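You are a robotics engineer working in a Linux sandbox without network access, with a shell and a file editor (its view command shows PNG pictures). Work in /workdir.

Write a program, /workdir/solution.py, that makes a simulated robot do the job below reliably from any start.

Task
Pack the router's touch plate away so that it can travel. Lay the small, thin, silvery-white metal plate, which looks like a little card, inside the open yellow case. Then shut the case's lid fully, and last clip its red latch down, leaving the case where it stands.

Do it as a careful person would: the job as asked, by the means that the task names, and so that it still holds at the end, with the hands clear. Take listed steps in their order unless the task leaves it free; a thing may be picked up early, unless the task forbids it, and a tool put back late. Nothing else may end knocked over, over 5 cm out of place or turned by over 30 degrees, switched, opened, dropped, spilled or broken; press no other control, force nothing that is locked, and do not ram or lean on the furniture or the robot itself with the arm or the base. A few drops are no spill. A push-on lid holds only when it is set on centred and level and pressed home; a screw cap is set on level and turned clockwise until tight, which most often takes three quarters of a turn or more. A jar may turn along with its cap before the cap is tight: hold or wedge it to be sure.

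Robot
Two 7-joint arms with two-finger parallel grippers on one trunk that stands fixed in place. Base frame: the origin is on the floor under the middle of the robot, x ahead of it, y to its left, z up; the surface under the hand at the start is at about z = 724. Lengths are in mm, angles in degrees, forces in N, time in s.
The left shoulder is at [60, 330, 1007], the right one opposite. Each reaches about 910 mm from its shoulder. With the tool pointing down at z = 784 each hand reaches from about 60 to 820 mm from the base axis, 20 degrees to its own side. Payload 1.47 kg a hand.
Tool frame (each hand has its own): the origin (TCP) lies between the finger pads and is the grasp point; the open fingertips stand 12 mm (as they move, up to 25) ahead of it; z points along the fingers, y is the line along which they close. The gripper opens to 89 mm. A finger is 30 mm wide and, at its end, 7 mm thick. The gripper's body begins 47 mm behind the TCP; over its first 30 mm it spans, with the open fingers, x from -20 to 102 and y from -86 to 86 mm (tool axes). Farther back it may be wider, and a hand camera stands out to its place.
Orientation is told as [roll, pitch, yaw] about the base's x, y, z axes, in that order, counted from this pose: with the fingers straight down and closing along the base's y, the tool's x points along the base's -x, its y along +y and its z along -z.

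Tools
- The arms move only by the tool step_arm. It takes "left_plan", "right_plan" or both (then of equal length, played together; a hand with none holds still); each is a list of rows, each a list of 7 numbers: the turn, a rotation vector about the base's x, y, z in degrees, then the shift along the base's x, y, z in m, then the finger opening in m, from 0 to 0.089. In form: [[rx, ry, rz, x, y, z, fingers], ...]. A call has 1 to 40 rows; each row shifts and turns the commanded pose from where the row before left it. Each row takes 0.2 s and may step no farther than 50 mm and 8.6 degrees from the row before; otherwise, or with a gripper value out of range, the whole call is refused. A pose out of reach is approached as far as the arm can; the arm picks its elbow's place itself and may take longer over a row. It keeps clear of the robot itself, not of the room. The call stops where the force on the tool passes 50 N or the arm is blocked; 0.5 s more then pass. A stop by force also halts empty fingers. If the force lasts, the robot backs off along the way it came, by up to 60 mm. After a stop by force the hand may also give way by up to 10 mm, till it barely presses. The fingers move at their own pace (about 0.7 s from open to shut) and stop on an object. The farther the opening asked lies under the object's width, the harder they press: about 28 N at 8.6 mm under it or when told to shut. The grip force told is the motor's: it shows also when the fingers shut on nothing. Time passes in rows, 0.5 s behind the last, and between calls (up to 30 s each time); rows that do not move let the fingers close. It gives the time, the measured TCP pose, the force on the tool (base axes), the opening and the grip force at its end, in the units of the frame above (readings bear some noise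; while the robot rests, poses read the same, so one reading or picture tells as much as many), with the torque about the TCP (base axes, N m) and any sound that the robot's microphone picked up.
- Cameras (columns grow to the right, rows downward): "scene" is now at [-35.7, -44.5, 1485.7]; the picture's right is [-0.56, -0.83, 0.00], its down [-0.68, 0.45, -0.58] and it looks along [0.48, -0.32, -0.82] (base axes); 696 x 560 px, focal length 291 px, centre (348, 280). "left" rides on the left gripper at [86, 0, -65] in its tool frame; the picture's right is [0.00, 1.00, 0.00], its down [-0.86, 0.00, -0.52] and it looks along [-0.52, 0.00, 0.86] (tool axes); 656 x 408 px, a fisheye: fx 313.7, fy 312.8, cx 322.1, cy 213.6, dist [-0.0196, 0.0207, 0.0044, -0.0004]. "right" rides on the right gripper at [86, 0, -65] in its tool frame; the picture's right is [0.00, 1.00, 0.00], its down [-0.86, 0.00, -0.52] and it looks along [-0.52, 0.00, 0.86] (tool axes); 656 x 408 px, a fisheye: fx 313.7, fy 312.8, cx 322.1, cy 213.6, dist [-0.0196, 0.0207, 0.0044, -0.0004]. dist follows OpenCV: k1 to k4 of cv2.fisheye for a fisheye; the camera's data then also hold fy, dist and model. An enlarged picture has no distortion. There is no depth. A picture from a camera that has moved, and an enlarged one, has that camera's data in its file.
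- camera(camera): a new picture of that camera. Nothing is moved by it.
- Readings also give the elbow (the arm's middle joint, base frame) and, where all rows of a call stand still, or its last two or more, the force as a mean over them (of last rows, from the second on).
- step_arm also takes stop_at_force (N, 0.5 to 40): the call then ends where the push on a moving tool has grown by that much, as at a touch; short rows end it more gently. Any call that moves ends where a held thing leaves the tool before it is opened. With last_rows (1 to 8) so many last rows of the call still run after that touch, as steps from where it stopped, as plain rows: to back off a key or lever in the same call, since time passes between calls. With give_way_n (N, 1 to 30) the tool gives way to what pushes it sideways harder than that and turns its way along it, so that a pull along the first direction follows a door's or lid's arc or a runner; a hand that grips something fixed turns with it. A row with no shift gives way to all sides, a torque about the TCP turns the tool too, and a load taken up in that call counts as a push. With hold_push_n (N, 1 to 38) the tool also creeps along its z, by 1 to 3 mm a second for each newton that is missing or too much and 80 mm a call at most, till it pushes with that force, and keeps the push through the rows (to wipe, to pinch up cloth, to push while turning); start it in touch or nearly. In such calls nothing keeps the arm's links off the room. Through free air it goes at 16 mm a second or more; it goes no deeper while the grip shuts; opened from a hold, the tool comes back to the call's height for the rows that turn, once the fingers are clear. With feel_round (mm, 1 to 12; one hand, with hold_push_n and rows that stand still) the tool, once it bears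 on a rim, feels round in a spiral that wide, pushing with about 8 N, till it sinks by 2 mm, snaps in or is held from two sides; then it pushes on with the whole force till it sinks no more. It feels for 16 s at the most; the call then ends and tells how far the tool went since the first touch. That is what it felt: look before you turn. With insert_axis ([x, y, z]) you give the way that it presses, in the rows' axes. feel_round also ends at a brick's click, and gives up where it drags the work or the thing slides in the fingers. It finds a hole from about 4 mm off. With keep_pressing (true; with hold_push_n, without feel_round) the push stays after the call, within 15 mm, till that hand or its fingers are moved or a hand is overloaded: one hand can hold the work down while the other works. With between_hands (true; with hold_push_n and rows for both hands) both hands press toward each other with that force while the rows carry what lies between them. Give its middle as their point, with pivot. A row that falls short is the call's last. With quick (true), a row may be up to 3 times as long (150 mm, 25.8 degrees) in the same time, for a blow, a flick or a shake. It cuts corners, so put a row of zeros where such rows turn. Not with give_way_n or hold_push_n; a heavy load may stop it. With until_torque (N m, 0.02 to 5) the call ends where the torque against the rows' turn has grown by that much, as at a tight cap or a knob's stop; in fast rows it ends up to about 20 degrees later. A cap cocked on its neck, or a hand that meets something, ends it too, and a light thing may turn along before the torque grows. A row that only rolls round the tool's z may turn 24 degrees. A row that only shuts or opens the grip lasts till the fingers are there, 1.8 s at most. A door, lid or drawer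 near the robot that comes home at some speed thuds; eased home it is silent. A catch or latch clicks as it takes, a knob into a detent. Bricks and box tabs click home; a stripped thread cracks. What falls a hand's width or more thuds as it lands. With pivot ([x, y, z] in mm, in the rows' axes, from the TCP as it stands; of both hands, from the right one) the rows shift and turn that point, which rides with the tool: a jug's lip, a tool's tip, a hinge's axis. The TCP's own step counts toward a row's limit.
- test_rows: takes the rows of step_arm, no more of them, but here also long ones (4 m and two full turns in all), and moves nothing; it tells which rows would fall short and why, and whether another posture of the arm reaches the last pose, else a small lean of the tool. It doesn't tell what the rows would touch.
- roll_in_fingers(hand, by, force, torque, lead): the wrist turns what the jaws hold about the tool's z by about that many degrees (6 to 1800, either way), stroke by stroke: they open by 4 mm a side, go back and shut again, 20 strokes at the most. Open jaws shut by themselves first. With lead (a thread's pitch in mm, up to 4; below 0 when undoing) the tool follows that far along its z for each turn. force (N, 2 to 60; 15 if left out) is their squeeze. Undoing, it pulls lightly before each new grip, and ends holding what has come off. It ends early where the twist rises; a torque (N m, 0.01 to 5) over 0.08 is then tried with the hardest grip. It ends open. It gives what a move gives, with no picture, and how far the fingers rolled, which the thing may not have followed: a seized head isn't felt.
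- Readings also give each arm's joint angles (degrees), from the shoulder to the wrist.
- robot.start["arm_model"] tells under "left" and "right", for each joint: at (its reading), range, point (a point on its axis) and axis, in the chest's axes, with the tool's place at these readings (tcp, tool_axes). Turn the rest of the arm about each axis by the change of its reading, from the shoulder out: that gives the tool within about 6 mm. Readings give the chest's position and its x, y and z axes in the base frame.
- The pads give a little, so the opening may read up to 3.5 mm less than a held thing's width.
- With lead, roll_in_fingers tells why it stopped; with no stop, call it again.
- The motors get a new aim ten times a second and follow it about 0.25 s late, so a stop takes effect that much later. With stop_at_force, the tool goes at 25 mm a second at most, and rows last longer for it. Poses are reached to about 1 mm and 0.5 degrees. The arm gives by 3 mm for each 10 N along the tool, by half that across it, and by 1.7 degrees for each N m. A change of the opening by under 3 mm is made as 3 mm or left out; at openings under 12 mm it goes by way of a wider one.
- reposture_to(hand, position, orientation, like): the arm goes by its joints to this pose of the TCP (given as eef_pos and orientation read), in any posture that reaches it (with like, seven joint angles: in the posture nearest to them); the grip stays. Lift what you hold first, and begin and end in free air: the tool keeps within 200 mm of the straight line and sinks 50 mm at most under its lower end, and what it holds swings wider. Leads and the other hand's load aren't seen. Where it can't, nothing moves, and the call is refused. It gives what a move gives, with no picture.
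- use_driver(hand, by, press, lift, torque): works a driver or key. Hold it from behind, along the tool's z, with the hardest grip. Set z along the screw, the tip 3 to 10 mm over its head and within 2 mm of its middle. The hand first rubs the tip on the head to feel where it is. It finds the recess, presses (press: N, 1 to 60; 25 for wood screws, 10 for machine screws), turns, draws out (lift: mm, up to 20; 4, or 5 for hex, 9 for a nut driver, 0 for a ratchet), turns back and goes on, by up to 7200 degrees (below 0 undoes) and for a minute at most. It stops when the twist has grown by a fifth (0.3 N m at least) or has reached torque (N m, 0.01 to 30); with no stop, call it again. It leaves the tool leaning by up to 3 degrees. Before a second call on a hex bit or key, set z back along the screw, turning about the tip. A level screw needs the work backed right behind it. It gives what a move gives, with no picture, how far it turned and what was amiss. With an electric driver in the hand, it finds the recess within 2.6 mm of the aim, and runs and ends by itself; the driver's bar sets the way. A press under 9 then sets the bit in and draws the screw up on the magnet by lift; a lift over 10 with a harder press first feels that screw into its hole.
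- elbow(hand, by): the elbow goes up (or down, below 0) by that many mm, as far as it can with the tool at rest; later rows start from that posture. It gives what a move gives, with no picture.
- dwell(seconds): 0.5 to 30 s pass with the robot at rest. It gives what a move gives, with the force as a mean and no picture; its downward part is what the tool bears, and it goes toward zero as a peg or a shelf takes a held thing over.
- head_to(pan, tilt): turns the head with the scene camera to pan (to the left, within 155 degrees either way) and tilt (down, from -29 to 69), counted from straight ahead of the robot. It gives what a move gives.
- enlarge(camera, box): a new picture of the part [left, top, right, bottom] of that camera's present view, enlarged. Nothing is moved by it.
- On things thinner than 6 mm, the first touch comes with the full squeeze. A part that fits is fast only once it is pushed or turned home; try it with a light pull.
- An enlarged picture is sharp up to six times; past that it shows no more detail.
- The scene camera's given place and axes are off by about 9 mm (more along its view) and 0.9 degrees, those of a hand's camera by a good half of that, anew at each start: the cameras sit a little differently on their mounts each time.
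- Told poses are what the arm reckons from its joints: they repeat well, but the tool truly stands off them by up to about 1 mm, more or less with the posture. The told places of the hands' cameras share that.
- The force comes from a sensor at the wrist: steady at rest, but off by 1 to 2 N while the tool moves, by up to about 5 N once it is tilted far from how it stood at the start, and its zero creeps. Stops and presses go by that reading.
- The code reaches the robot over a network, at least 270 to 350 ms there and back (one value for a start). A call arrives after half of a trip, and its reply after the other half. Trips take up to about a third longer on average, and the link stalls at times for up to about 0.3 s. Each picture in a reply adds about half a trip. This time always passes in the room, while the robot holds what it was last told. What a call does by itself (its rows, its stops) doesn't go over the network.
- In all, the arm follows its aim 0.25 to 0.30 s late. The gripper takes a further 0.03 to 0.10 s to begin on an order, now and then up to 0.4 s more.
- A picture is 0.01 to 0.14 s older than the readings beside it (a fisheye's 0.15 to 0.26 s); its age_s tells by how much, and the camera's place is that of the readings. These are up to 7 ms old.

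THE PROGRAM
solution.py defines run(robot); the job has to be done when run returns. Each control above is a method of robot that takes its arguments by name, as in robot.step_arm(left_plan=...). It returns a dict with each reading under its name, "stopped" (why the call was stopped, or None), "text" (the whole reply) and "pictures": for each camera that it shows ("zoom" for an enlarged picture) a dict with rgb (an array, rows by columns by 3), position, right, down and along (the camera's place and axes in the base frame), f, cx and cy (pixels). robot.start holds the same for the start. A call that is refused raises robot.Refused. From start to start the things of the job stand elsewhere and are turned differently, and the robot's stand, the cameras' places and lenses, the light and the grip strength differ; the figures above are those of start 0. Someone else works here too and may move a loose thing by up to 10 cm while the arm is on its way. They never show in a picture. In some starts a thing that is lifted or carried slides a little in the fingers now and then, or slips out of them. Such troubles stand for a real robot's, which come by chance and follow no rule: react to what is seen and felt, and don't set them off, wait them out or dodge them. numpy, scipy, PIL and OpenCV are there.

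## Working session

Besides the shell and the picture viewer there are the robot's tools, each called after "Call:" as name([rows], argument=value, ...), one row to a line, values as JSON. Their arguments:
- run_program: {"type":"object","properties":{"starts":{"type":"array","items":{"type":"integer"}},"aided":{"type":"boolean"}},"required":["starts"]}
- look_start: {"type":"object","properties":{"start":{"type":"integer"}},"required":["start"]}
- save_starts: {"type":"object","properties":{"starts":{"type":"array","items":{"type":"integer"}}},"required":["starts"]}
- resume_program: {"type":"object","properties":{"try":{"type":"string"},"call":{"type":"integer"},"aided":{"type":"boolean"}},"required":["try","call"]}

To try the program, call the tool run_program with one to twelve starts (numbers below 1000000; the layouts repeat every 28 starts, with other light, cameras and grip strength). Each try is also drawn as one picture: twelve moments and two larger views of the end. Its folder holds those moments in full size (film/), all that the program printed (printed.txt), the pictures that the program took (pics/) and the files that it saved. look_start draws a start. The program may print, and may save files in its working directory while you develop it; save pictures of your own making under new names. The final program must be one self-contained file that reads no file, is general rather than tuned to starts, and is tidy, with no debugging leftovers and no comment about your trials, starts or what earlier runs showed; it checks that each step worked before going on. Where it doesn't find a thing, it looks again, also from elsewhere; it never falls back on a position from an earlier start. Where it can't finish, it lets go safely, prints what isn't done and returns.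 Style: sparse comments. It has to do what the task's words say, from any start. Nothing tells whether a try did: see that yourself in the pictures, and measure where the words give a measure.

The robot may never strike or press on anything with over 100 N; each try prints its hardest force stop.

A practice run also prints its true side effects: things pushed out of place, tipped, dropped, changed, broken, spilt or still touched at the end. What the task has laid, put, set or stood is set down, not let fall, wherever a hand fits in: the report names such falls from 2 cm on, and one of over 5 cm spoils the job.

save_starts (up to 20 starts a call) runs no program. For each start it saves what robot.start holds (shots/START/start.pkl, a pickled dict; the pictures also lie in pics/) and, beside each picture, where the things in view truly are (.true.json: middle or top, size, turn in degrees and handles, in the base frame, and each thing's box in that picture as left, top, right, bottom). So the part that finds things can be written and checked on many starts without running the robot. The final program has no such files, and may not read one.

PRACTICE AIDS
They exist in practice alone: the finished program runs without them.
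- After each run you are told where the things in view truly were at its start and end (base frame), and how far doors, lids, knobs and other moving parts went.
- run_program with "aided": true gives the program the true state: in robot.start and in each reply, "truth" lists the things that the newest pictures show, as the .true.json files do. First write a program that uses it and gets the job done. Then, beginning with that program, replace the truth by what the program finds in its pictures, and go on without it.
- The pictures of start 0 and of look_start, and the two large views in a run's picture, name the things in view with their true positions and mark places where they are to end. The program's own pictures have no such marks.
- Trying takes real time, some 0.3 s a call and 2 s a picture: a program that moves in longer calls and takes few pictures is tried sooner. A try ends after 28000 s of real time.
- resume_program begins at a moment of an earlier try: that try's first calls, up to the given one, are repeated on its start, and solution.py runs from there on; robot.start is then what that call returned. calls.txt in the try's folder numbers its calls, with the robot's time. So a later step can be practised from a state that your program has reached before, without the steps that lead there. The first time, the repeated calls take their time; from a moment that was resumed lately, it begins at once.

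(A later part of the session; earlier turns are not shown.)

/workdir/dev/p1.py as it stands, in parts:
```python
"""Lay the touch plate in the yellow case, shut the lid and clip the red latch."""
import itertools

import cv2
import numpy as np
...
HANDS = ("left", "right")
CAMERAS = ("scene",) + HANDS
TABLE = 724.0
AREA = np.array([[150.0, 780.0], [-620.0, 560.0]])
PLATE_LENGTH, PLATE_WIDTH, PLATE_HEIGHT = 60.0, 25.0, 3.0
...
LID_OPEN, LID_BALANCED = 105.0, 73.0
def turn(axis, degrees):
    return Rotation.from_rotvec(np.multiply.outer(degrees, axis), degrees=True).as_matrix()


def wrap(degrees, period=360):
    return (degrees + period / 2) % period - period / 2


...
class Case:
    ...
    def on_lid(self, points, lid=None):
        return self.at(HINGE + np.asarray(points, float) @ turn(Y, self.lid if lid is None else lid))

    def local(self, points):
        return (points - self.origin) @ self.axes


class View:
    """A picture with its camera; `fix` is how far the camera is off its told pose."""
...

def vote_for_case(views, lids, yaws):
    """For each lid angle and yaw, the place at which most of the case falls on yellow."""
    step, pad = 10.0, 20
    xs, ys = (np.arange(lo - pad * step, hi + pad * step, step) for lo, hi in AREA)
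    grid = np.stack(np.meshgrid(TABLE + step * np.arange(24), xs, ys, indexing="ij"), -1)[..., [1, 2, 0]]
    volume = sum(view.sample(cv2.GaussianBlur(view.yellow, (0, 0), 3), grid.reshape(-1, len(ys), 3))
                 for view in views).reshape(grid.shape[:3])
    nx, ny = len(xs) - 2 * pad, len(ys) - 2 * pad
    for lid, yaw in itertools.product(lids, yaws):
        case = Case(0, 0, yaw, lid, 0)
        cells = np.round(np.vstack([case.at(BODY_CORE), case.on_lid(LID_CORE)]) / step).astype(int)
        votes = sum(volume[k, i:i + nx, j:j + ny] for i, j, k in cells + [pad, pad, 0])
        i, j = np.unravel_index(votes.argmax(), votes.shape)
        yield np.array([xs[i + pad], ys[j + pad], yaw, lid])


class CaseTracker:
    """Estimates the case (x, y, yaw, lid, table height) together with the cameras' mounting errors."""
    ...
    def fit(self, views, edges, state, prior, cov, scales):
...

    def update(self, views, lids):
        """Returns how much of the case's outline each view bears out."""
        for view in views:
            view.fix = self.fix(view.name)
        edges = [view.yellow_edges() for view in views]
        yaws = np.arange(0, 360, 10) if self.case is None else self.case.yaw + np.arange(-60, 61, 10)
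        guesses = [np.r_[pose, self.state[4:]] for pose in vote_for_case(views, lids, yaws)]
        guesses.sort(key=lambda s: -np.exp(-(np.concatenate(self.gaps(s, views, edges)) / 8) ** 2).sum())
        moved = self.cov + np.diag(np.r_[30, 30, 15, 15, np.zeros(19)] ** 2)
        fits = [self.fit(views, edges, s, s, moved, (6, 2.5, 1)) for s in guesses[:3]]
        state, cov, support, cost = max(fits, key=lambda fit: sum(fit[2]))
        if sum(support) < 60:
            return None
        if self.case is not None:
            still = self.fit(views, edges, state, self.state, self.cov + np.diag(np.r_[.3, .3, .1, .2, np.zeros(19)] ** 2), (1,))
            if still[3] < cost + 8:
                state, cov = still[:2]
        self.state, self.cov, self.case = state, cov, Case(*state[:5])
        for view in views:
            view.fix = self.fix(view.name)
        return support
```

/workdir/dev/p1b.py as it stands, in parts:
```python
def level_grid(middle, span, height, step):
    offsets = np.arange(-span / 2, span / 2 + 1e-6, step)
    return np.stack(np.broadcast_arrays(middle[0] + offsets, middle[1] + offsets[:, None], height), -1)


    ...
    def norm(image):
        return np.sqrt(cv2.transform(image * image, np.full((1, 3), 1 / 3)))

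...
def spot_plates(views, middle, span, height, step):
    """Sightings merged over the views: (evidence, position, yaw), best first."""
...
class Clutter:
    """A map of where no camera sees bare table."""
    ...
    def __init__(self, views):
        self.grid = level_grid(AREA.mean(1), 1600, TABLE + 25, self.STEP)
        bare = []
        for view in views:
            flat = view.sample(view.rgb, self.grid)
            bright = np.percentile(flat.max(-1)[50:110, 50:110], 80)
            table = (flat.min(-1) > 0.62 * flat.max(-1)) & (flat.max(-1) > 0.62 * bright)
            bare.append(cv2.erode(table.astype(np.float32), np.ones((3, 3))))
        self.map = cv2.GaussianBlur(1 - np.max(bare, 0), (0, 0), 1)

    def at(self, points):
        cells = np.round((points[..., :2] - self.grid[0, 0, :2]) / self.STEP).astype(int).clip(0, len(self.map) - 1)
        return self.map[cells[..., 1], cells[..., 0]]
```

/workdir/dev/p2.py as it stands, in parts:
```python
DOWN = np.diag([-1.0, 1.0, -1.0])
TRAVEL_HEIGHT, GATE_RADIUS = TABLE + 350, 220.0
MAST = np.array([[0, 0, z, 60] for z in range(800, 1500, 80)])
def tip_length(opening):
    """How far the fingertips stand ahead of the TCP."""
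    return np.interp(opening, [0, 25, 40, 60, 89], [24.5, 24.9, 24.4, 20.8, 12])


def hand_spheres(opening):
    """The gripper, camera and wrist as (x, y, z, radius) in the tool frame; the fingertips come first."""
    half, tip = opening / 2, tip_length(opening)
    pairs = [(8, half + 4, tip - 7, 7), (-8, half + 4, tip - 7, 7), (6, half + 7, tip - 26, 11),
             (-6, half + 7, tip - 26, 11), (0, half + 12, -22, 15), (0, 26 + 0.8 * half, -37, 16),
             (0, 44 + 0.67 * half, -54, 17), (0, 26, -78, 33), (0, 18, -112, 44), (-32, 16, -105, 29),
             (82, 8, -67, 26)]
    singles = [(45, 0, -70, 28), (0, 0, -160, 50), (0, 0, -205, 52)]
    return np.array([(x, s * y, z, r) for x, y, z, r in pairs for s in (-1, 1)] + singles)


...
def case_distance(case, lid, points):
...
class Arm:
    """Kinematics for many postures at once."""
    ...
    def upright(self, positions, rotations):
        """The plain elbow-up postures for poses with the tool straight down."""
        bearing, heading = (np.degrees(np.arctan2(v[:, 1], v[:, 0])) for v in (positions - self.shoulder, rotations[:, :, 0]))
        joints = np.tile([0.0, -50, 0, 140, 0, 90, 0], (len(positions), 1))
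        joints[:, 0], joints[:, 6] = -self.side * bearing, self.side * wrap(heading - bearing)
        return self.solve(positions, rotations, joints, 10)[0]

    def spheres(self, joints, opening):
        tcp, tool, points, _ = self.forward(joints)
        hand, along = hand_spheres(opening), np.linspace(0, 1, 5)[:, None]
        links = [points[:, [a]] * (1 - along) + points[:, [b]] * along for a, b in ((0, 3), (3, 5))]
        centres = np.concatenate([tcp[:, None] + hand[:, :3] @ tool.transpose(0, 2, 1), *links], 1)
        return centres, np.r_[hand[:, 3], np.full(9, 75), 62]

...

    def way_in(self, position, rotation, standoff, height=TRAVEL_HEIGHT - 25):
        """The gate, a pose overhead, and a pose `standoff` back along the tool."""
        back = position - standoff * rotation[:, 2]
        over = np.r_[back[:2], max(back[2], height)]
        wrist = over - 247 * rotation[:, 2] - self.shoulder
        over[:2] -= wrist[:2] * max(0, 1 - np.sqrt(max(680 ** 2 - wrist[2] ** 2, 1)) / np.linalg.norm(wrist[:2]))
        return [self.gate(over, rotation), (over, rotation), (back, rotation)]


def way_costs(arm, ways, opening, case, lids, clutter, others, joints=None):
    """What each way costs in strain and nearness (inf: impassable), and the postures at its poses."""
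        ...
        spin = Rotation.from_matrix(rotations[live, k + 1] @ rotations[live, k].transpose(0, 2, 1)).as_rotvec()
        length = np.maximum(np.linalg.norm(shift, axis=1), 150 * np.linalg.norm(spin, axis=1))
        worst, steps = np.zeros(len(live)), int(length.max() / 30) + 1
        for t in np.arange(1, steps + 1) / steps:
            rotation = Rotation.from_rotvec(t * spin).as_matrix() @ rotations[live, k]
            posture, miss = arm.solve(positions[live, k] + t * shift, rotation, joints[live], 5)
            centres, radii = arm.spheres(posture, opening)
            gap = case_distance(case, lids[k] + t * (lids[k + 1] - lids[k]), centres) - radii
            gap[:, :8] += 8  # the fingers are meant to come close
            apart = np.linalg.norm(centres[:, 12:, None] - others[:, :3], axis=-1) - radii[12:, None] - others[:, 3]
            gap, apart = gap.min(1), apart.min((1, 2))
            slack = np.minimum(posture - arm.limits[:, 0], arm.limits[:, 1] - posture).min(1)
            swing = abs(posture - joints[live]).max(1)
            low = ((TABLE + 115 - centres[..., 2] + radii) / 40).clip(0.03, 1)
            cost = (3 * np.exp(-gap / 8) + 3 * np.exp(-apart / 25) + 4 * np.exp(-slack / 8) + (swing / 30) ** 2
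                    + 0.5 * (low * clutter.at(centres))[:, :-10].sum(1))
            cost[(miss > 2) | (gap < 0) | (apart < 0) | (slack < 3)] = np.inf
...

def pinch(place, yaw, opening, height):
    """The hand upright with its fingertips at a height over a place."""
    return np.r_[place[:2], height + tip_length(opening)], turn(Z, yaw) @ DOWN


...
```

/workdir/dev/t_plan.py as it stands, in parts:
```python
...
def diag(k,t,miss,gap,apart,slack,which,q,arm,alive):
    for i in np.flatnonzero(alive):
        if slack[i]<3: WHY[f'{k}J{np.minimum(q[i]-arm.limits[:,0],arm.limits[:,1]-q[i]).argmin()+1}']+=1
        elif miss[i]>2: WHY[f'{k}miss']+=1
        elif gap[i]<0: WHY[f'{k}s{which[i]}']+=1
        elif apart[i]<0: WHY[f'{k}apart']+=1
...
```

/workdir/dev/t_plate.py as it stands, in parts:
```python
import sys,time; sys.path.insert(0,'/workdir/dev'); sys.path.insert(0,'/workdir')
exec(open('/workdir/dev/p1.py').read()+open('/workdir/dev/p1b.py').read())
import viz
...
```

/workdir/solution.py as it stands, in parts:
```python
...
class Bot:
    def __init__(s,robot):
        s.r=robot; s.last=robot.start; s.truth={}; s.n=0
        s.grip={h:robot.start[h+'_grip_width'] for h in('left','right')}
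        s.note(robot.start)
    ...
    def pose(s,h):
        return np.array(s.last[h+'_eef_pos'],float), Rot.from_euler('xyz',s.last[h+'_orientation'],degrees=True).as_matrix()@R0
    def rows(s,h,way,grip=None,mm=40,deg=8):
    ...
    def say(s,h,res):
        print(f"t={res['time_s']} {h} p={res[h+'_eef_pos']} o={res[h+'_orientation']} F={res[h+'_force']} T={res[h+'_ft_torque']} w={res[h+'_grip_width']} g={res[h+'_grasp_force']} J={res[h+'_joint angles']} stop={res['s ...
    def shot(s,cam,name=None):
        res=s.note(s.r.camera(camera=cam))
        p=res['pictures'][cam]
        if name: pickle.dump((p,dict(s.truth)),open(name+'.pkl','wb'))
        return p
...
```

View /workdir/tmp/m.png

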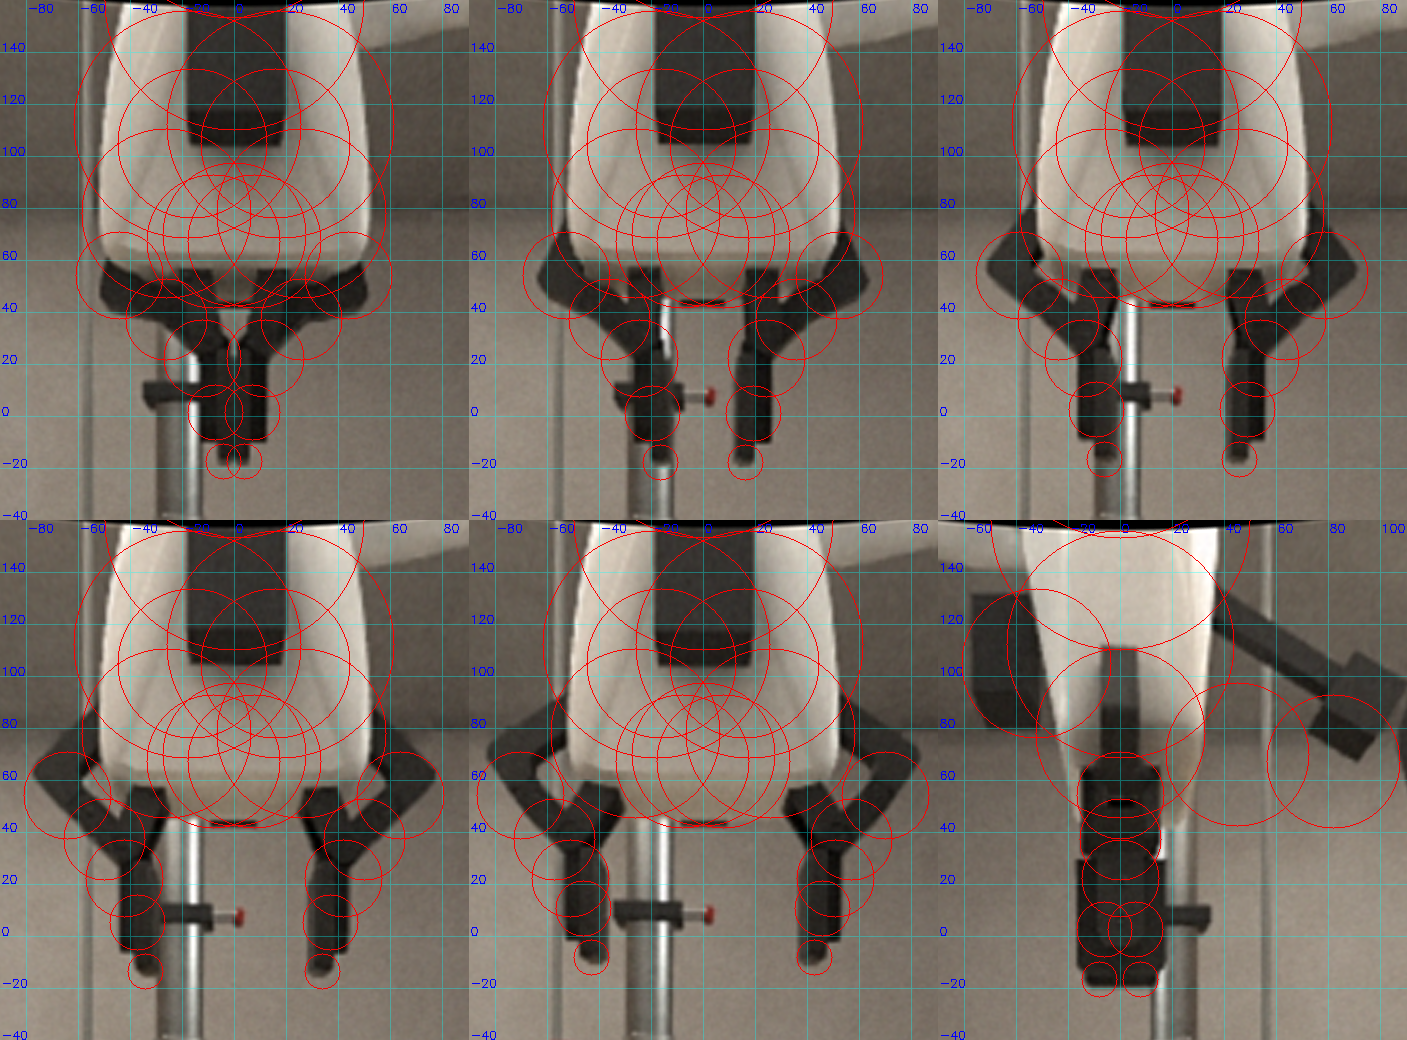

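View /workdir/tmp/a.png

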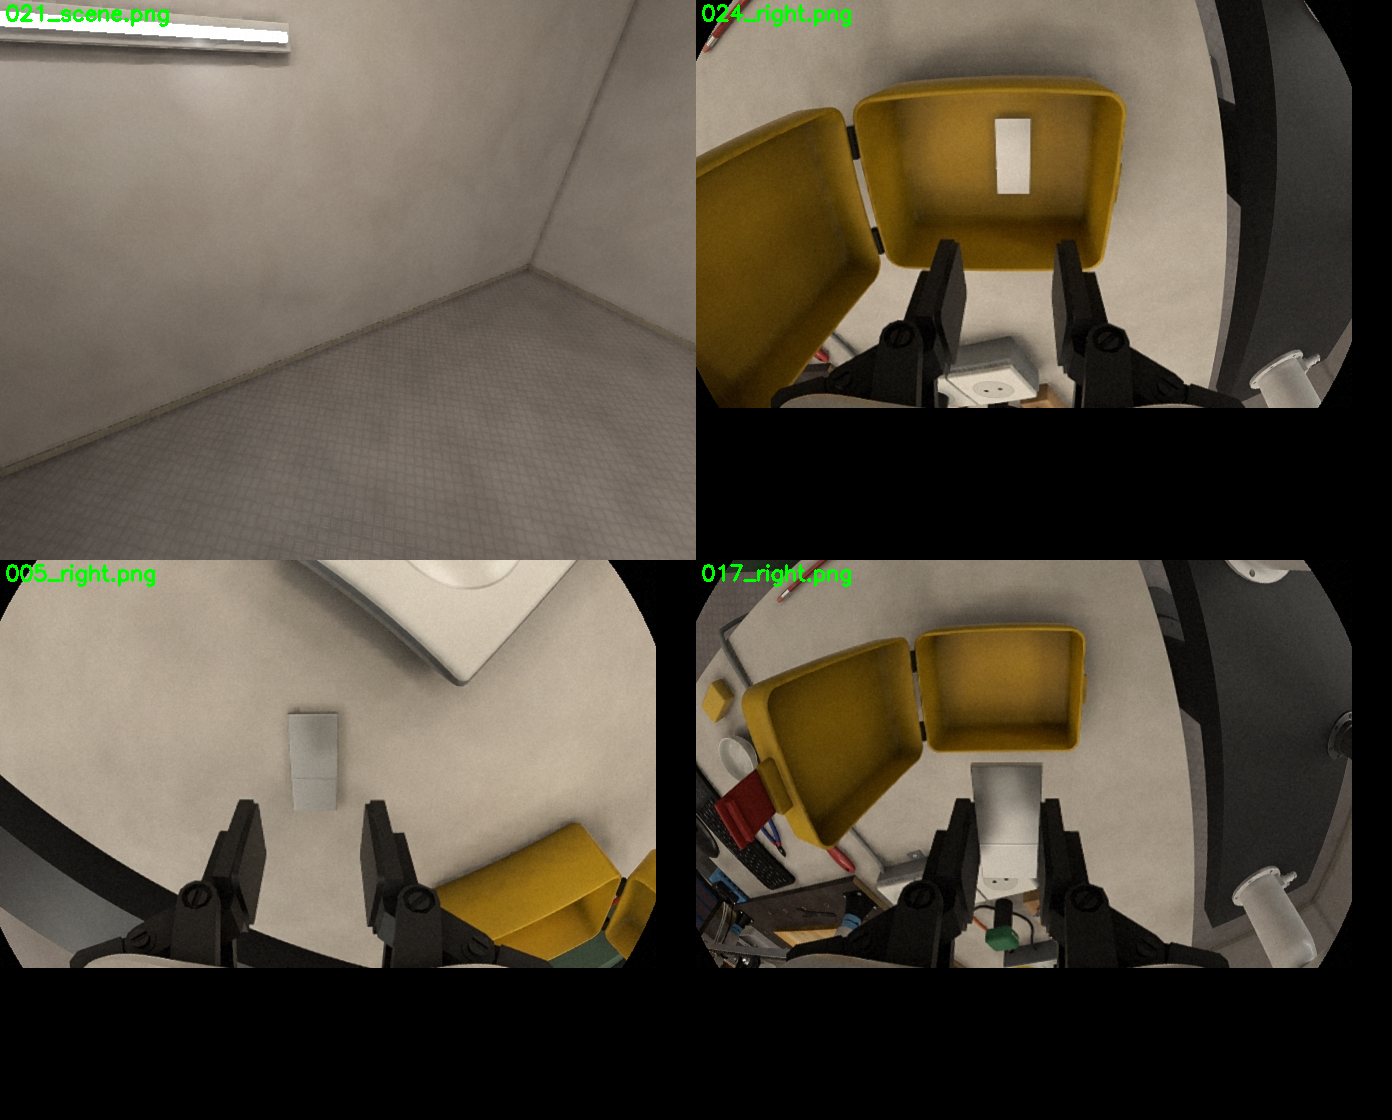

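```bash
cd /workdir && python3 - <<'E'
s=open('dev/p2.py').read()
a=s.index('    pairs = [(8, half'); b=s.index('    return np.array([(x, s * y')
s=s[:a]+'''    pairs = [(8, half + 4, tip - 7, 7), (-8, half + 4, tip - 7, 7), (7, half + 7, tip - 22, 10),
             (-7, half + 7, tip - 22, 10), (0, half + 5, tip - 44, 15), (0, 25 + 0.85 * half, -43, 15),
             (0, 42 + 0.72 * half, -50 - 0.35 * half, 16), (0, 26, -78, 33), (0, 18, -112, 43),
             (-34, 10, -105, 30), (86, 6, -73, 27)]
    singles = [(55, 0, -100, 24), (0, 0, -160, 50), (0, 0, -205, 52)]
'''+s[b:]
s=s.replace("np.r_[hand[:, 3], np.full(9, 75), 62]","np.r_[hand[:, 3], np.full(6, 70), 62, 58, 58, 58]")
a=s.index('    def way_in('); b=s.index('        over = np.r_[back')
s=s[:a]+'''    def way_in(self, position, rotation, lid, standoff=70):
        """The gate, a pose overhead, and a pose a little back along the tool."""
        height = TABLE + (325 if lid > 10 else 225)
        back = position - np.clip(height - position[2], 0, standoff) * rotation[:, 2]
'''+s[b:]
s=s.replace("gap[:, :8] += 8","gap[:, :8] += 6")
a=s.index('def pinch(')
s=s[:a]+'''def pinch_pose(place, yaw, opening, height):
    """The hand upright with its fingertips at a height over a place."""
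    return np.r_[place[:2], height + tip_length(opening)], turn(Z, yaw) @ DOWN


def carry_way(case, start, width, detour, early, place, yaw):
    """From a pose by a waypoint to over a place (case frame), then down onto it."""
    end, height = case.at(place), case.origin[2] + CARRY_HEIGHT
    heading = np.degrees(np.arctan2(-start[1][1, 0], -start[1][0, 0]))
    swing = wrap(case.yaw + yaw - heading)
    via = (start[0] + end) / 2 if detour is None else case.at(detour)
    return [start, pinch_pose(via, heading + early * swing, width, height),
            pinch_pose(end, heading + swing, width, height), pinch_pose(end, heading + swing, width, end[2])]


def edge_pose(case, lid, side, facing, lean):
    """The hand astride the lid's front edge, beside the latch."""
    rotation = case.axes @ turn(Y, -lid) @ turn(Z, side * lean) @ turn(Y, 90) @ turn(Z, facing) @ DOWN
    return case.on_lid([151, side * 39, 18.5], lid), rotation


def handle_pose(case, lid, facing, pitch, lean):
    """The hand on the lid's handle, its fingers closing across the bar."""
    rotation = case.axes @ turn(Y, -lid) @ turn(X, lean) @ turn(Y, pitch) @ turn(Z, facing) @ DOWN
    return case.on_lid([98, 0, 60.5], lid) - 14 * rotation[:, 2], rotation


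def poke_pose(case, point, twist, pitch, lean):
    """The shut hand leaning away from the case, the foremost corner of its fingers at a point (case frame)."""
    outward = case.axes @ turn(Z, 180 if point[0] > 0 else 0)
    rotation = outward @ turn(X, lean) @ turn(Y, -pitch) @ turn(Z, twist) @ DOWN
    corners = np.array([[x, s * y, z] for x in (-15, 15) for s in (-1, 1) for y, z in ((7, 24.5), (14, 14.5))]) @ rotation.T
    return case.at(point) - np.average(corners, 0, np.exp(corners @ outward[:, 0])), rotation


CARRY_HEIGHT = 85.0
DETOURS = [(None, 0.5)] + [(turn(Z, angle) @ [radius, 0, 0] - 30 * X, early)
                           for angle in range(-120, 121, 40) for radius in (190, 270) for early in (0, 1)]
CARRIES = [(*detour, (depth, 0, 4), yaw) for detour in DETOURS for depth in (5, 22) for yaw in range(0, 360, 30)]
EDGE_GRIPS = list(itertools.product((-1, 1), (90, 270), (-15, 0, 15, 30)))
HANDLE_GRIPS = list(itertools.product((0, 180), range(10, 81, 10), (-24, -12, 0, 12, 24)))
POKES = list(itertools.product((-60, -30, 0, 30, 60), (8, 15, 25), (-20, -10, 0, 10, 20)))
BACKSTOP = (-79, 0, 36)
FOLD = [(113, 0, 100), (110, 0, 75), (107, 0, 60), (101, 0, 49), (94, 0, 41), (88, 0, 38)]
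'''
open('dev/p2.py','w').write(s)
s=open('dev/p1b.py').read()
s=s.replace("TABLE + 25, self.STEP","TABLE + 10, self.STEP")
open('dev/p1b.py','w').write(s)
s=open('dev/p1.py').read()
s=s.replace("def vote_for_case(views, lids, yaws):","def vote_for_case(views, yaws):").replace("itertools.product(lids, yaws)","itertools.product((LID_OPEN, LID_BALANCED, 0), yaws)")
s=s.replace("def update(self, views, lids):","def update(self, views):").replace("vote_for_case(views, lids, yaws)]","vote_for_case(views, yaws)]")
s=s.replace("""        fits = [self.fit(views, edges, s, s, moved, (6, 2.5, 1)) for s in guesses[:3]]""","""        fits = [self.fit(views, edges, s, s, moved, (6, 2.5, 1)) for s in guesses[:3] + [self.state]]""")
s=s.replace("import itertools\n","import itertools\nfrom collections import namedtuple\n")
open('dev/p1.py','w').write(s)
E
cat > dev/p3.py <<'E'


Plan = namedtuple("Plan", "cost hand option way joints")


class Setback(Exception):
    """A step did not go as planned."""


def other(hand):
    return HANDS[hand == "left"]


class Hands:
    """Moves the arms; each goes out from its parking place through a gate and comes back the same way."""

    def __init__(self, robot):
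        self.robot, self.reading = robot, robot.start
        self.arms = {hand: Arm(robot.start, hand) for hand in HANDS}
        self.opening = dict.fromkeys(HANDS, 89.0)
        self.out, self.clicked = [], False

    def read(self, hand, key):
        return np.array(self.reading[f"{hand}_{key}"], float)

    def pose(self, hand):
        angles = Rotation.from_euler("xyz", self.read(hand, "orientation"), degrees=True)
        return self.read(hand, "eef_pos"), angles.as_matrix() @ DOWN

    def obstacles(self, hand, joints=None):
        """An arm and the head's mast as spheres."""
        joints = self.read(hand, "joint angles") if joints is None else joints
        centres, radii = self.arms[hand].spheres(joints[None], 0)
        return np.vstack([np.c_[centres[0], radii][12:], MAST])

    def row(self, hand, shift=(0, 0, 0), spin=(0, 0, 0)):
        return np.r_[spin, np.divide(shift, 1000), self.opening[hand] / 1000].tolist()

    def rows(self, hand, way, step):
        rows, (position, rotation) = [], self.pose(hand)
        for goal, aim in way:
            spin = Rotation.from_matrix(aim @ rotation.T).as_rotvec(degrees=True)
            count = int(max(np.linalg.norm(goal - position), 5 * np.linalg.norm(spin)) / step) + 1
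            rows += count * [self.row(hand, (goal - position) / count, spin / count)]
            position, rotation = goal, aim
        return rows

    def play(self, plans, **options):
        self.reading = self.robot.step_arm(**{hand + "_plan": rows for hand, rows in plans.items()}, **options)
        self.clicked |= "click" in str(self.reading.get("heard"))
        return self.reading["stopped"]

    def move(self, hand, way, step=30, **options):
        rows = self.rows(hand, way, step)
        for first in range(0, len(rows), 40):
            stopped = self.play({hand: rows[first:first + 40]}, **options)
            if stopped:
                raise Setback(f"the {hand} hand was stopped: {stopped}")
        if np.linalg.norm(self.pose(hand)[0] - way[-1][0]) > 8:
            raise Setback(f"the {hand} hand fell short")

    def creep(self, hand, way):
        self.move(hand, way, 5, stop_at_force=7)

    def touch_down(self, hand, pose):
        """Lowers the hand till it touches, which should be at the given pose."""
        position, rotation = pose
        self.creep(hand, [(position + 7 * Z, rotation)])
        if not self.play({hand: self.rows(hand, [(position - 12 * Z, rotation)], 1)}, stop_at_force=3):
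            raise Setback("nothing was felt under the hand")

    def fingers(self, hand, opening):
        self.opening[hand] = opening
        self.play({hand: 2 * [self.row(hand)]})

    def holds(self, hand, width):
        return -4 < self.read(hand, "grip_width") - width < 3.5

    def grasp(self, hand, width, what):
        self.fingers(hand, max(width - 12, 0))
        if not self.holds(hand, width):
            raise Setback(f"the fingers missed {what}")

    def swing(self, hand, pose):
        joints = self.arms[hand].upright(pose[0][None], pose[1][None])[0]
        angles = Rotation.from_matrix(pose[1] @ DOWN).as_euler("xyz", degrees=True)
        self.reading = self.robot.reposture_to(hand=hand, position=pose[0].tolist(),
                                               orientation=angles.tolist(), like=joints.tolist())
        if self.reading["stopped"]:
            raise Setback(f"the {hand} arm was stopped: {self.reading['stopped']}")

    def in_reach(self, hand, way):
        reply = self.robot.test_rows(**{hand + "_plan": self.rows(hand, way, 200)[:40]})
        return not any("fall short" in key for key in reply)

    def go_out(self, hand, gate):
        self.swing(hand, gate)
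        self.out.append(hand)

    def park(self, hand):
        arm = self.arms[hand]
        place = arm.shoulder * [1, 1, 0] + turn(Z, 45 * arm.side) @ [GATE_RADIUS, 0, TRAVEL_HEIGHT]
        self.swing(hand, (place, turn(Z, -60 * arm.side) @ DOWN))
        self.out = [h for h in self.out if h != hand]
        self.fingers(hand, 89)

    def enter(self, plans, opening):
        """Takes a hand to the start of the first plan that its arm can follow."""
        for plan in plans[:8]:
            try:
                self.go_out(plan.hand, plan.way[0])
            except self.robot.Refused:
                continue
            if self.in_reach(plan.hand, plan.way[1:]):
                self.opening[plan.hand] = opening
                self.move(plan.hand, plan.way[1:3])
                return plan
            self.park(plan.hand)
        raise Setback("no way there is in reach")

    def withdraw(self, lid):
        for hand in self.out[::-1]:
            gate, over, back = self.arms[hand].way_in(*self.pose(hand), lid)
            self.move(hand, [back], 15)
            self.move(hand, [over, gate])
            self.park(hand)


class Job:
    def __init__(self, robot):
        self.robot, self.hands, self.tracker = robot, Hands(robot), CaseTracker()
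        self.views, self.clutter, self.misses = [], None, []

    @property
    def case(self):
        return self.tracker.case

    def look(self):
        """Takes new pictures; returns whether they show the case."""
        self.views = [View(name, self.robot.camera(camera=name)["pictures"][name]) for name in CAMERAS]
        return self.tracker.update(self.views)

    def looks(self):
        """Looks from the parking places and then from elsewhere; yields whether the case was seen."""
        seen = self.look()
        self.clutter = Clutter(self.views)
        yield seen
        for yaw, hand in itertools.product((180, 90, 270), HANDS):
            arm = self.hands.arms[hand]
            pose = np.array([430, 130 * arm.side, TRAVEL_HEIGHT]), turn(Z, yaw * arm.side) @ DOWN
            self.robot.head_to(pan=-20 * arm.side, tilt=58)
            self.hands.go_out(hand, arm.gate(*pose))
            self.hands.move(hand, [pose])
            seen = self.look()
            self.hands.withdraw(LID_OPEN)
            yield seen

    def find_case(self):
        if not any(self.looks()):
            raise Setback("the case is not to be seen")

    def case_stayed(self, before):
        """Looks again, which also refines the estimate."""
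        self.look()
        return (np.linalg.norm(self.case.origin - before.origin) < 12
                and abs(self.case.yaw - before.yaw) < 6 and abs(self.case.lid - before.lid) < 8)

    def plans(self, hands, options, build, opening, lids, joints=None, others=None):
        found = []
        for hand in hands:
            arm = self.hands.arms[hand]
            ways = [build(arm, *option) for option in options]
            costs, postures = way_costs(arm, ways, opening, self.case, lids, self.clutter,
                                        self.hands.obstacles(other(hand), others), joints)
            found += [Plan(costs[i], hand, options[i], ways[i], postures[i]) for i in np.flatnonzero(np.isfinite(costs))]
        return sorted(found, key=lambda plan: plan.cost)

    def plates(self, middle, span, step):
        return spot_plates(self.views, middle, span, self.case.origin[2] + PLATE_HEIGHT, step)

    def in_case(self, place):
        return (abs(self.case.local(place)[:2]) < [66, 51]).all()

    def find_plate(self):
        best, case_seen = (0.0, None, None), False
        for seen in self.looks():
            case_seen |= seen
            for evidence, place, yaw in self.plates(AREA.mean(1), 1200, 2.0) if case_seen else []:
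                evidence -= 0.15 * sum(np.linalg.norm(place - miss) < 20 for miss in self.misses)
                best = max(best, (evidence, place, yaw), key=lambda plate: plate[0])
            if best[0] > SURE:
                break
        if best[1] is None:
            raise Setback("the plate is not to be seen" if case_seen else "the case is not to be seen")
        return best

    def carries(self, hand, start, joints, width):
        """Ways into the case or, failing that, to clear table near it, from where the other hand can go on."""
        def ways(options):
            return self.plans([hand], options, lambda arm, *option: carry_way(self.case, start, width, *option),
                              width + RELEASE, self.case.lid, joints)

        direct = ways(CARRIES)
        if direct:
            return direct
        spots = [np.array([x, y, self.case.origin[2]]) for x in (330, 390, 450) for y in range(-180, 181, 60)]
        spots = [spot for spot in spots if self.clutter.at(level_grid(spot, 100, 0, 10)).max() < 0.2
                 and case_distance(self.case, self.case.lid, spot + 100 * Z) > 100
                 and np.linalg.norm((spot - start[0])[:2]) > 80]
        relays = [(None, 0.5, self.case.local(spot), yaw) for spot in spots for yaw in range(0, 360, 45)]
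        return sorted((plan._replace(cost=100 + plan.cost + np.linalg.norm(plan.option[2]) / 30)
                       for plan in (ways(relays) if relays else [])), key=lambda plan: plan.cost)

    def picks(self, place, yaw, width, opening, turns):
        table = self.case.origin[2]

        def build(arm, extra):
            grip = pinch_pose(place, yaw + extra, opening, table)
            return arm.way_in(*grip, self.case.lid, 110) + [grip]

        picks = []
        for pick in self.plans(HANDS, [(extra,) for extra in turns], build, opening, self.case.lid):
            lifted = pinch_pose(place, yaw + pick.option[0], width, table + CARRY_HEIGHT)
            onward = self.carries(pick.hand, lifted, pick.joints[2], width)
            picks += [pick._replace(cost=pick.cost + plan.cost) for plan in onward[:1]]
        return sorted(picks, key=lambda plan: plan.cost)

    def stow_plate(self):
        hands = self.hands
        evidence, place, yaw = self.find_plate()
        if self.in_case(place):
            return True
        for width, opening, turns in ((PLATE_WIDTH, 44, (0, 180)), (PLATE_LENGTH, 76, (90, 270))):
            picks = self.picks(place, yaw, width, opening, turns)
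            if picks:
                break
        pick = hands.enter(picks, opening)
        hand, case = pick.hand, self.case
        self.misses.append(place)
        for height in (45, 15):
            if not self.case_stayed(case):
                raise Setback("the case has been moved")
            near = self.plates(place, 330, 1.5)
            if near and near[0][0] > 0.15:
                shift, swing = near[0][1] - place, wrap(near[0][2] - yaw, 180)
                if np.linalg.norm(shift) > 18 or abs(swing) > 15:
                    raise Setback("the plate has been moved")
                place, yaw, evidence = place + shift, yaw + swing, max(evidence, SURE)
            if evidence < SURE:
                raise Setback("what looked like the plate is none")
            hands.creep(hand, [pinch_pose(place, yaw + pick.option[0], opening, self.case.origin[2] + height)])
        hands.touch_down(hand, pinch_pose(place, yaw + pick.option[0], opening, self.case.origin[2]))
        hands.play({hand: [hands.row(hand, (0.6 + tip_length(width) - tip_length(opening)) * Z)]})
        try:
            hands.grasp(hand, width, "the plate")
        except Setback:
            hands.fingers(hand, opening)
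            raise
        self.misses.pop()
        place = self.carry(hand, width)
        if not self.in_case(place):
            return False
        hands.move(hand, [(hands.pose(hand)[0] + 130 * Z, hands.pose(hand)[1])], 15)
        self.look()
        near = self.plates(self.case.origin, 240, 1.5)
        return bool(near) and near[0][0] > 0.1 and self.in_case(near[0][1])

    def carry(self, hand, width):
        """Takes the held plate away and lays it down; returns where. If that fails, it is put back."""
        hands, home = self.hands, self.hands.pose(hand)
        trail = [(home[0] + CARRY_HEIGHT * Z, home[1])]
        try:
            hands.move(hand, trail, 10)
            self.look()
            for _ in range(3):
                case = self.case
                plans = self.carries(hand, hands.pose(hand), hands.read(hand, "joint angles"), width)
                plan = next((plan for plan in plans[:12] if hands.in_reach(hand, plan.way[1:])), None)
                if plan is None:
                    raise Setback("no way for the plate is in reach")
                for pose in plan.way[1:3]:
                    hands.move(hand, [pose], 20)
                    trail.append(pose)
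                if self.case_stayed(case):
                    break
            else:
                raise Setback("the case keeps moving")
            hands.touch_down(hand, carry_way(self.case, trail[-1], width, *plan.option)[-1])
            if not hands.holds(hand, width):
                raise Setback("the plate has slipped from the fingers")
            return hands.pose(hand)[0]
        except Setback:
            if hands.holds(hand, width):
                position, rotation = hands.pose(hand)
                hands.move(hand, [(np.r_[position[:2], trail[0][0][2]], rotation)] + trail[::-1], 20)
                hands.touch_down(hand, home)
            raise
        finally:
            hands.fingers(hand, width + RELEASE)

    def shut_lid(self):
        """Turns the lid to where it stays up by itself or, from there, eases it shut by its handle."""
        hands = self.hands
        self.find_case()
        case = self.case
        if case.lid < 3:
            return True
        edge, handle = (edge_pose, EDGE_GRIPS, 35.0), (handle_pose, HANDLE_GRIPS, 14.0)
        stages = [(edge, LID_BALANCED), (handle, LID_BALANCED)] if case.lid > 85 else [(handle, 0), (edge, 40)]
        for (grip, options, width), goal in stages:
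            arc = np.linspace(case.lid, goal, 4).tolist()

            def build(arm, *option):
                poses = [grip(case, lid, *option) for lid in arc]
                return arm.way_in(*poses[0], arc[0]) + poses + arm.way_in(*poses[-1], goal)[::-1]

            plans = self.plans(HANDS, options, build, width + 28, 3 * arc[:1] + arc + 3 * arc[-1:])
            if plans:
                break
        plan = hands.enter(plans, width + 28)
        if not self.case_stayed(case):
            raise Setback("the case has been moved")
        case = self.case
        hands.creep(plan.hand, [grip(case, case.lid, *plan.option)])
        try:
            hands.grasp(plan.hand, width, "the lid")
            angles = np.r_[np.arange(case.lid - 2, goal + 4, -2.5), goal + 3, goal + 1.5, goal, goal - 0.5]
            hands.move(plan.hand, [grip(case, lid, *plan.option) for lid in angles], 20)
        finally:
            hands.fingers(plan.hand, width + 28)
        hands.withdraw(goal)
        self.find_case()
        return self.case.lid < 3

    def clip_latch(self):
        """One hand backs the case while the other folds the latch down; then both press till it clicks."""
        hands = self.hands
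        self.find_case()
        case = self.case
        if case.lid > 3:
            self.shut_lid()
            return False

        def pokes(hand, points, others=None):
            def build(arm, *option):
                poses = [poke_pose(self.case, point, *option) for point in points]
                return arm.way_in(*poses[0], 0) + poses + arm.way_in(*poses[-1], 0)[:0:-1]

            return [plan._replace(cost=plan.cost + abs(plan.option[0]) / 30)
                    for plan in self.plans([hand], POKES, build, 0, 0, others=others)]

        def cheapest(plans):
            return sorted(plans, key=lambda plan: plan.cost)

        backs = [back._replace(cost=back.cost + push.cost) for hand in HANDS
                 for back in cheapest(pokes(hand, [BACKSTOP]))[:24:2]
                 for push in cheapest(pokes(other(hand), FOLD[::2] + FOLD[-1:], back.joints[3]))[:1]]
        back = hands.enter(cheapest(backs), 0)
        if not self.case_stayed(case):
            raise Setback("the case has been moved")
        hands.creep(back.hand, [poke_pose(self.case, BACKSTOP, *back.option)])
        push = hands.enter(cheapest(pokes(other(back.hand), FOLD[::2] + FOLD[-1:])), 0)
        if not self.case_stayed(case):
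            raise Setback("the case has been moved")
        hands.clicked = False
        fold = [poke_pose(self.case, point, *push.option) for point in FOLD]
        hands.creep(push.hand, fold[:1])
        hands.move(push.hand, fold[1:], 4)
        return self.squeeze(back.hand, push.hand)

    def squeeze(self, back, push):
        hands, along = self.hands, self.case.axes[:, 0]

        def close_in(distance, rows):
            return hands.play({hand: rows * [hands.row(hand, sign * distance / rows * along)] + [hands.row(hand)]
                               for hand, sign in ((back, 1), (push, -1))})

        start = {hand: hands.read(hand, "force") for hand in HANDS}
        travel = 0.0
        try:
            while not hands.clicked and travel < 40:
                force = max(np.linalg.norm(hands.read(hand, "force") - start[hand]) for hand in HANDS)
                if force > 45:
                    break
                travel += 1.2
                if close_in(1.2, 1):
                    break
        finally:
            close_in(-travel - 6, 10)
        return hands.clicked

    def attempt(self, step, tries):
        for _ in range(tries):
            try:
                done = step()
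            except (Setback, self.robot.Refused) as trouble:
                print(f"{step.__name__}: {trouble}")
                done = False
            self.hands.withdraw(self.case.lid if self.case else LID_OPEN)
            if done:
                return True
        return False


SURE, RELEASE = 0.2, 11.0


def run(robot):
    job = Job(robot)
    left_to_do = {"the plate is not in the case": (job.stow_plate, 10),
                  "the lid is not shut": (job.shut_lid, 6),
                  "the latch is not clipped": (job.clip_latch, 4)}
    try:
        job.tracker.update([View(name, robot.start["pictures"][name]) for name in CAMERAS])
        for hand in HANDS:
            job.hands.park(hand)
        for name, (step, tries) in list(left_to_do.items()):
            if not job.attempt(step, tries):
                break
            del left_to_do[name]
    except (Setback, robot.Refused) as trouble:
        print(f"Stopped: {trouble}")
    print("Not done: " + "; ".join(left_to_do) if left_to_do else "Done: plate in the case, lid shut, latch clipped.")
E
python3 - <<'E'
s=open('/workdir/dev/p1.py').read()
s=s.replace('''        """Returns how much of the case's outline each view bears out."""''','''        """Returns whether the views show the case."""''').replace("            return None\n        if self.case","            return False\n        self.support = support\n        if self.case").replace("        return support\n","        return True\n")
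open('/workdir/dev/p1.py','w').write(s)
E
cat > dev/dbg.py <<'E'


import time as _time
_run = run
def run(robot):
    np.set_printoptions(suppress=True, precision=1, linewidth=200)
    T = {}
    def note(res):
        for t in res.get('truth') or []: T[t['name']] = t
    note(robot.start)
    class R:
        Refused = robot.Refused
        start = robot.start
        def __getattr__(s, name):
            def f(**k):
                try: res = getattr(robot, name)(**k)
                except robot.Refused as e:
                    print('   REFUSED', name, str(e)[:200]); raise
                note(res)
                if name == 'test_rows':
                    if any('fall short' in key for key in res): print('   test:', res['text'][:300].replace('\n', ' '))
                elif name != 'camera':
                    hs = [h for h in HANDS if h + '_plan' in k or k.get('hand') == h]
                    print(f"   t={res['time_s']:.0f} {name[:4]}", *[f"{h[0]} p={res[h+'_eef_pos']} F={res[h+'_force']} w={res[h+'_grip_width']} J={np.round(res[h+'_joint angles']).astype(int).tolist()}" for h in hs], res['stopped'] or '', res.get('heard') or '', state())
                return res
            return f
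    def state():
        if 'yellow case' not in T: return ''
        c = T.get('yellow tool case', {})
        return f"| case {T['yellow case']['top']} {T['yellow case']['yaw']} tilt {c.get('tilt')} lid {T['tool case lid']['now']} latch {T.get('red case latch',{}).get('now')}"
    u0 = CaseTracker.update
    def update(s, views):
        t = _time.time(); r = u0(s, views); e = ''
        if r and 'yellow case' in T:
            c = T['yellow case']; e = np.r_[s.state[:2] - c['top'][:2], wrap(s.state[2] - c['yaw']), s.state[3] - T['tool case lid']['now']]
        print(' LOOK', r, s.state[:5], 'sd', np.sqrt(np.diag(s.cov))[:4], 'sup', np.round(getattr(s, 'support', 0)), 'err', e, f'{_time.time()-t:.1f}s')
        return r
    CaseTracker.update = update
    p0 = Job.plates
    def plates(s, *a):
        r = p0(s, *a); u = []
        for x in r:
            if all(np.linalg.norm(x[1] - y[1]) > 20 for y in u): u.append(x)
        P = T.get('aluminium touch plate')
        print(' PLATES', [(round(float(e), 2), p[:2].round(1).tolist(), round(float(y))) for e, p, y in u[:3]], P and (P['centre'], P['yaw']))
        return r
    Job.plates = plates
    e0 = Hands.enter
    def enter(s, plans, opening):
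        print(' PLANS', len(plans), [(round(float(p.cost), 1), p.hand[0], p.option) for p in plans[:3]])
        r = e0(s, plans, opening); print(' TOOK', r.hand, r.option, 'J', r.joints[2].round().astype(int).tolist()); return r
    Hands.enter = enter
    t = _time.time(); _run(R()); print('real', round(_time.time() - t))
E
cat > build.sh <<'E'
#!/bin/bash
cd /workdir
if [ "$1" = final ]; then cat dev/p1.py dev/p1b.py dev/p2.py dev/p3.py > solution.py; else cat dev/p1.py dev/p1b.py dev/p2.py dev/p3.py dev/dbg.py > solution.py; fi
python3 -c "import ast;ast.parse(open('solution.py').read())" && wc -l solution.py
E
chmod +x build.sh; ./build.sh; cat show.sh
```

```text
945 solution.py
#!/bin/bash
d=$(ls -d runs/* | tail -1); echo $d; cut -c1-${1:-330} $d/printed.txt; ls $d/pics | grep png | tr '\n' ' '
```

Call:
run_program(starts=[0], aided=true)

```text
start 0: the program ran to its end; ended at 762 s after 289 calls; force stops 0; side effects: none; picture: runs/016_start0/film.png
truly, at the start (base frame, mm): aluminium touch plate middle [392.0, -34.0, 725.0], turned 38.0 degrees; yellow case top [394.0, -252.0, 728.0], turned 157.0 degrees; tool case lid middle [512.0, -302.0, 853.0], turned to 105.0 degrees (shut 0.0, open 105.0); red case latch middle [519.0, -304.0, 956.0], turned to 80.0 degrees (shut 0.0, open 80.0); blast gate middle [447.0, -760.0, 1152.0], slid to 0.0 (shut 0.0, open 68.0); control box plug middle [600.0, 0.0, 774.0], turned 180.0 degrees; orange-ringed surfacing router bit middle [495.0, 110.0, 755.0], turned 180.0 degrees; yellow tool case middle [391.0, -251.0, 755.0], turned 157.0 degrees; green-ringed dovetail router bit middle [495.0, 140.0, 757.0], turned 180.0 degrees; stick battery middle [565.0, 115.0, 770.0], turned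 -90.0 degrees
truly, at the end (base frame, mm): tool case lid middle [388.0, -250.0, 820.0], turned to -0.0 degrees (shut 0.0, open 105.0); red case latch middle [311.0, -220.0, 778.0], turned to 0.0 degrees (shut 0.0, open 80.0); blast gate middle [447.0, -760.0, 1152.0], slid to 0.0 (shut 0.0, open 68.0); Y minus button middle [520.0, 515.0, 782.0], slid to -0.0 (shut 0.0, open 3.0); Z minus button middle [520.0, 450.0, 782.0], slid to -0.0 (shut 0.0, open 3.0); Probe button middle [520.0, 408.0, 782.0], slid to -0.0 (shut 0.0, open 3.0); Reset button middle [520.0, 372.0, 782.0], slid to -0.0 (shut 0.0, open 3.0); yellow tool case middle [385.0, -248.0, 755.0], turned 159.0 degrees; X plus button middle [548.0, 486.0, 782.0], slid to -0.0 (shut 0.0, open 3.0); extractor switch middle [288.0, -645.0, 665.0], slid to -0.0 (shut 0.0, open 30.0); X minus button middle [548.0, 544.0, 782.0], slid to -0.0 (shut 0.0, open 3.0); Park button middle [548.0, 408.0, 782.0], slid to -0.0 (shut 0.0, open 3.0)
truly, parts that move: tool case lid turns from 0 (shut) to 105 (open) degrees: 105 at the start, -0 to 105 on the way, -0 at the end; red case latch turns from 0 (shut) to 80 (open) degrees: 80 at the start, 0 to 80 on the way, 0 at the end; blast gate slides from 0 (shut) to 68 (open) mm: 0 at the start, 0 to 0 on the way, 0 at the end; Y minus button slides from 0 (shut) to 3 (open) mm: -0 at the start, -0 to -0 on the way, -0 at the end; Z minus button slides from 0 (shut) to 3 (open) mm: -0 at the start, -0 to -0 on the way, -0 at the end; Probe button slides from 0 (shut) to 3 (open) mm: -0 at the start, -0 to -0 on the way, -0 at the end; Reset button slides from 0 (shut) to 3 (open) mm: -0 at the start, -0 to -0 on the way, -0 at the end; X plus button slides from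 0 (shut) to 3 (open) mm: -0 at the start, -0 to -0 on the way, -0 at the end
.7, 779.2] F=[15.5, -6.3, -1.3] w=0.0 J=[2, 23, -9, 122, 32, 60, -12]   | case [388.0, -250.0, 728.0] 159.0 tilt 1 lid -0.0 latch 3.9
   t=734 step l p=[290.3, -214.9, 781.3] F=[-16.0, 5.9, 4.6] w=0.0 J=[64, 31, 2, 111, 2, 26, -136] r p=[478.5, -291.7, 779.3] F=[17.2, -5.8, -1.3] w=0.0 J=[2, 22, -9, 122, 32, 60, -12]   | case [388.0, -250.0, 728.0] 159.0 tilt 1 lid -0.0 latch 3.8
   t=735 step l p=[290.5, -215.0, 781.4] F=[-17.3, 7.1, 5.2] w=0.0 J=[64, 31, 2, 111, 2, 26, -136] r p=[478.7, -291.6, 779.2] F=[17.1, -6.7, -1.5] w=0.0 J=[2, 22, -9, 122, 32, 60, -12]   | case [388.0, -250.0, 728.0] 159.0 tilt 1 lid -0.0 latch 3.7
   t=736 step l p=[291.5, -215.9, 780.8] F=[-16.8, 5.2, 4.1] w=0.0 J=[64, 31, 2, 111, 2, 26, -136] r p=[477.9, -291.0, 779.9] F=[18.4, -6.6, -1.2] w=0.0 J=[2, 22, -9, 122, 32, 59, -12]  click | case [388.0, -250.0, 728.0] 159.0 tilt 1 lid -0.0 latch 0.6
   t=739 step l p=[283.9, -207.7, 781.8] F=[0.2, -0.5, -0.4] w=0.0 J=[66, 29, 1, 114, 1, 24, -133] r p=[487.3, -293.4, 775.3] F=[0.0, -0.2, -0.1] w=0.0 J=[2, 26, -8, 118, 32, 62, -12]   | case [388.0, -250.0, 728.0] 159.0 tilt 0 lid -0.0 latch 0.0
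   t=741 step l p=[279.4, -192.5, 850.4] F=[0.2, -0.2, -0.5] w=0.0 J=[64, 19, 3, 117, 1, 31, -133]   | case [388.0, -250.0, 728.0] 159.0 tilt 0 lid -0.0 latch 0.0
   t=746 step l p=[145.4, 127.0, 1073.8] F=[0.1, 0.0, 0.3] w=0.0 J=[67, -52, 0, 140, 0, 92, -132]   | case [388.0, -250.0, 728.0] 159.0 tilt 0 lid -0.0 latch 0.0
   t=751 repo l p=[215.4, 485.4, 1073.9] F=[0.2, -0.6, -0.1] w=0.0 J=[-46, -51, 0, 139, 0, 92, 75]   | case [388.0, -250.0, 728.0] 159.0 tilt 0 lid -0.0 latch 0.0
   t=752 step l p=[215.6, 485.4, 1074.0] F=[0.2, -0.5, -0.2] w=88.9 J=[-46, -51, 0, 139, 0, 92, 75]   | case [388.0, -250.0, 728.0] 159.0 tilt 0 lid -0.0 latch 0.0
   t=754 step r p=[507.7, -324.7, 835.4] F=[0.0, -0.4, -0.2] w=0.0 J=[-1, 22, -11, 111, 28, 72, -10]   | case [388.0, -250.0, 728.0] 159.0 tilt 0 lid -0.0 latch 0.0
   t=758 step r p=[279.1, -326.6, 1072.9] F=[0.0, -0.3, 0.0] w=0.0 J=[1, -52, 0, 140, 0, 92, 17]   | case [388.0, -250.0, 728.0] 159.0 tilt 0 lid -0.0 latch 0.0
   t=760 repo r p=[214.9, -485.8, 1074.3] F=[0.2, -0.2, 0.0] w=0.0 J=[-45, -51, 0, 139, 0, 92, 75]   | case [388.0, -250.0, 728.0] 159.0 tilt 0 lid -0.0 latch 0.0
   t=762 step r p=[215.2, -485.5, 1074.2] F=[0.2, -0.1, -0.3] w=88.9 J=[-45, -51, 0, 139, 0, 92, 75]   | case [388.0, -250.0, 728.0] 159.0 tilt 0 lid -0.0 latch 0.0
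Done: plate in the case, lid shut, latch clipped.
real 1702
```

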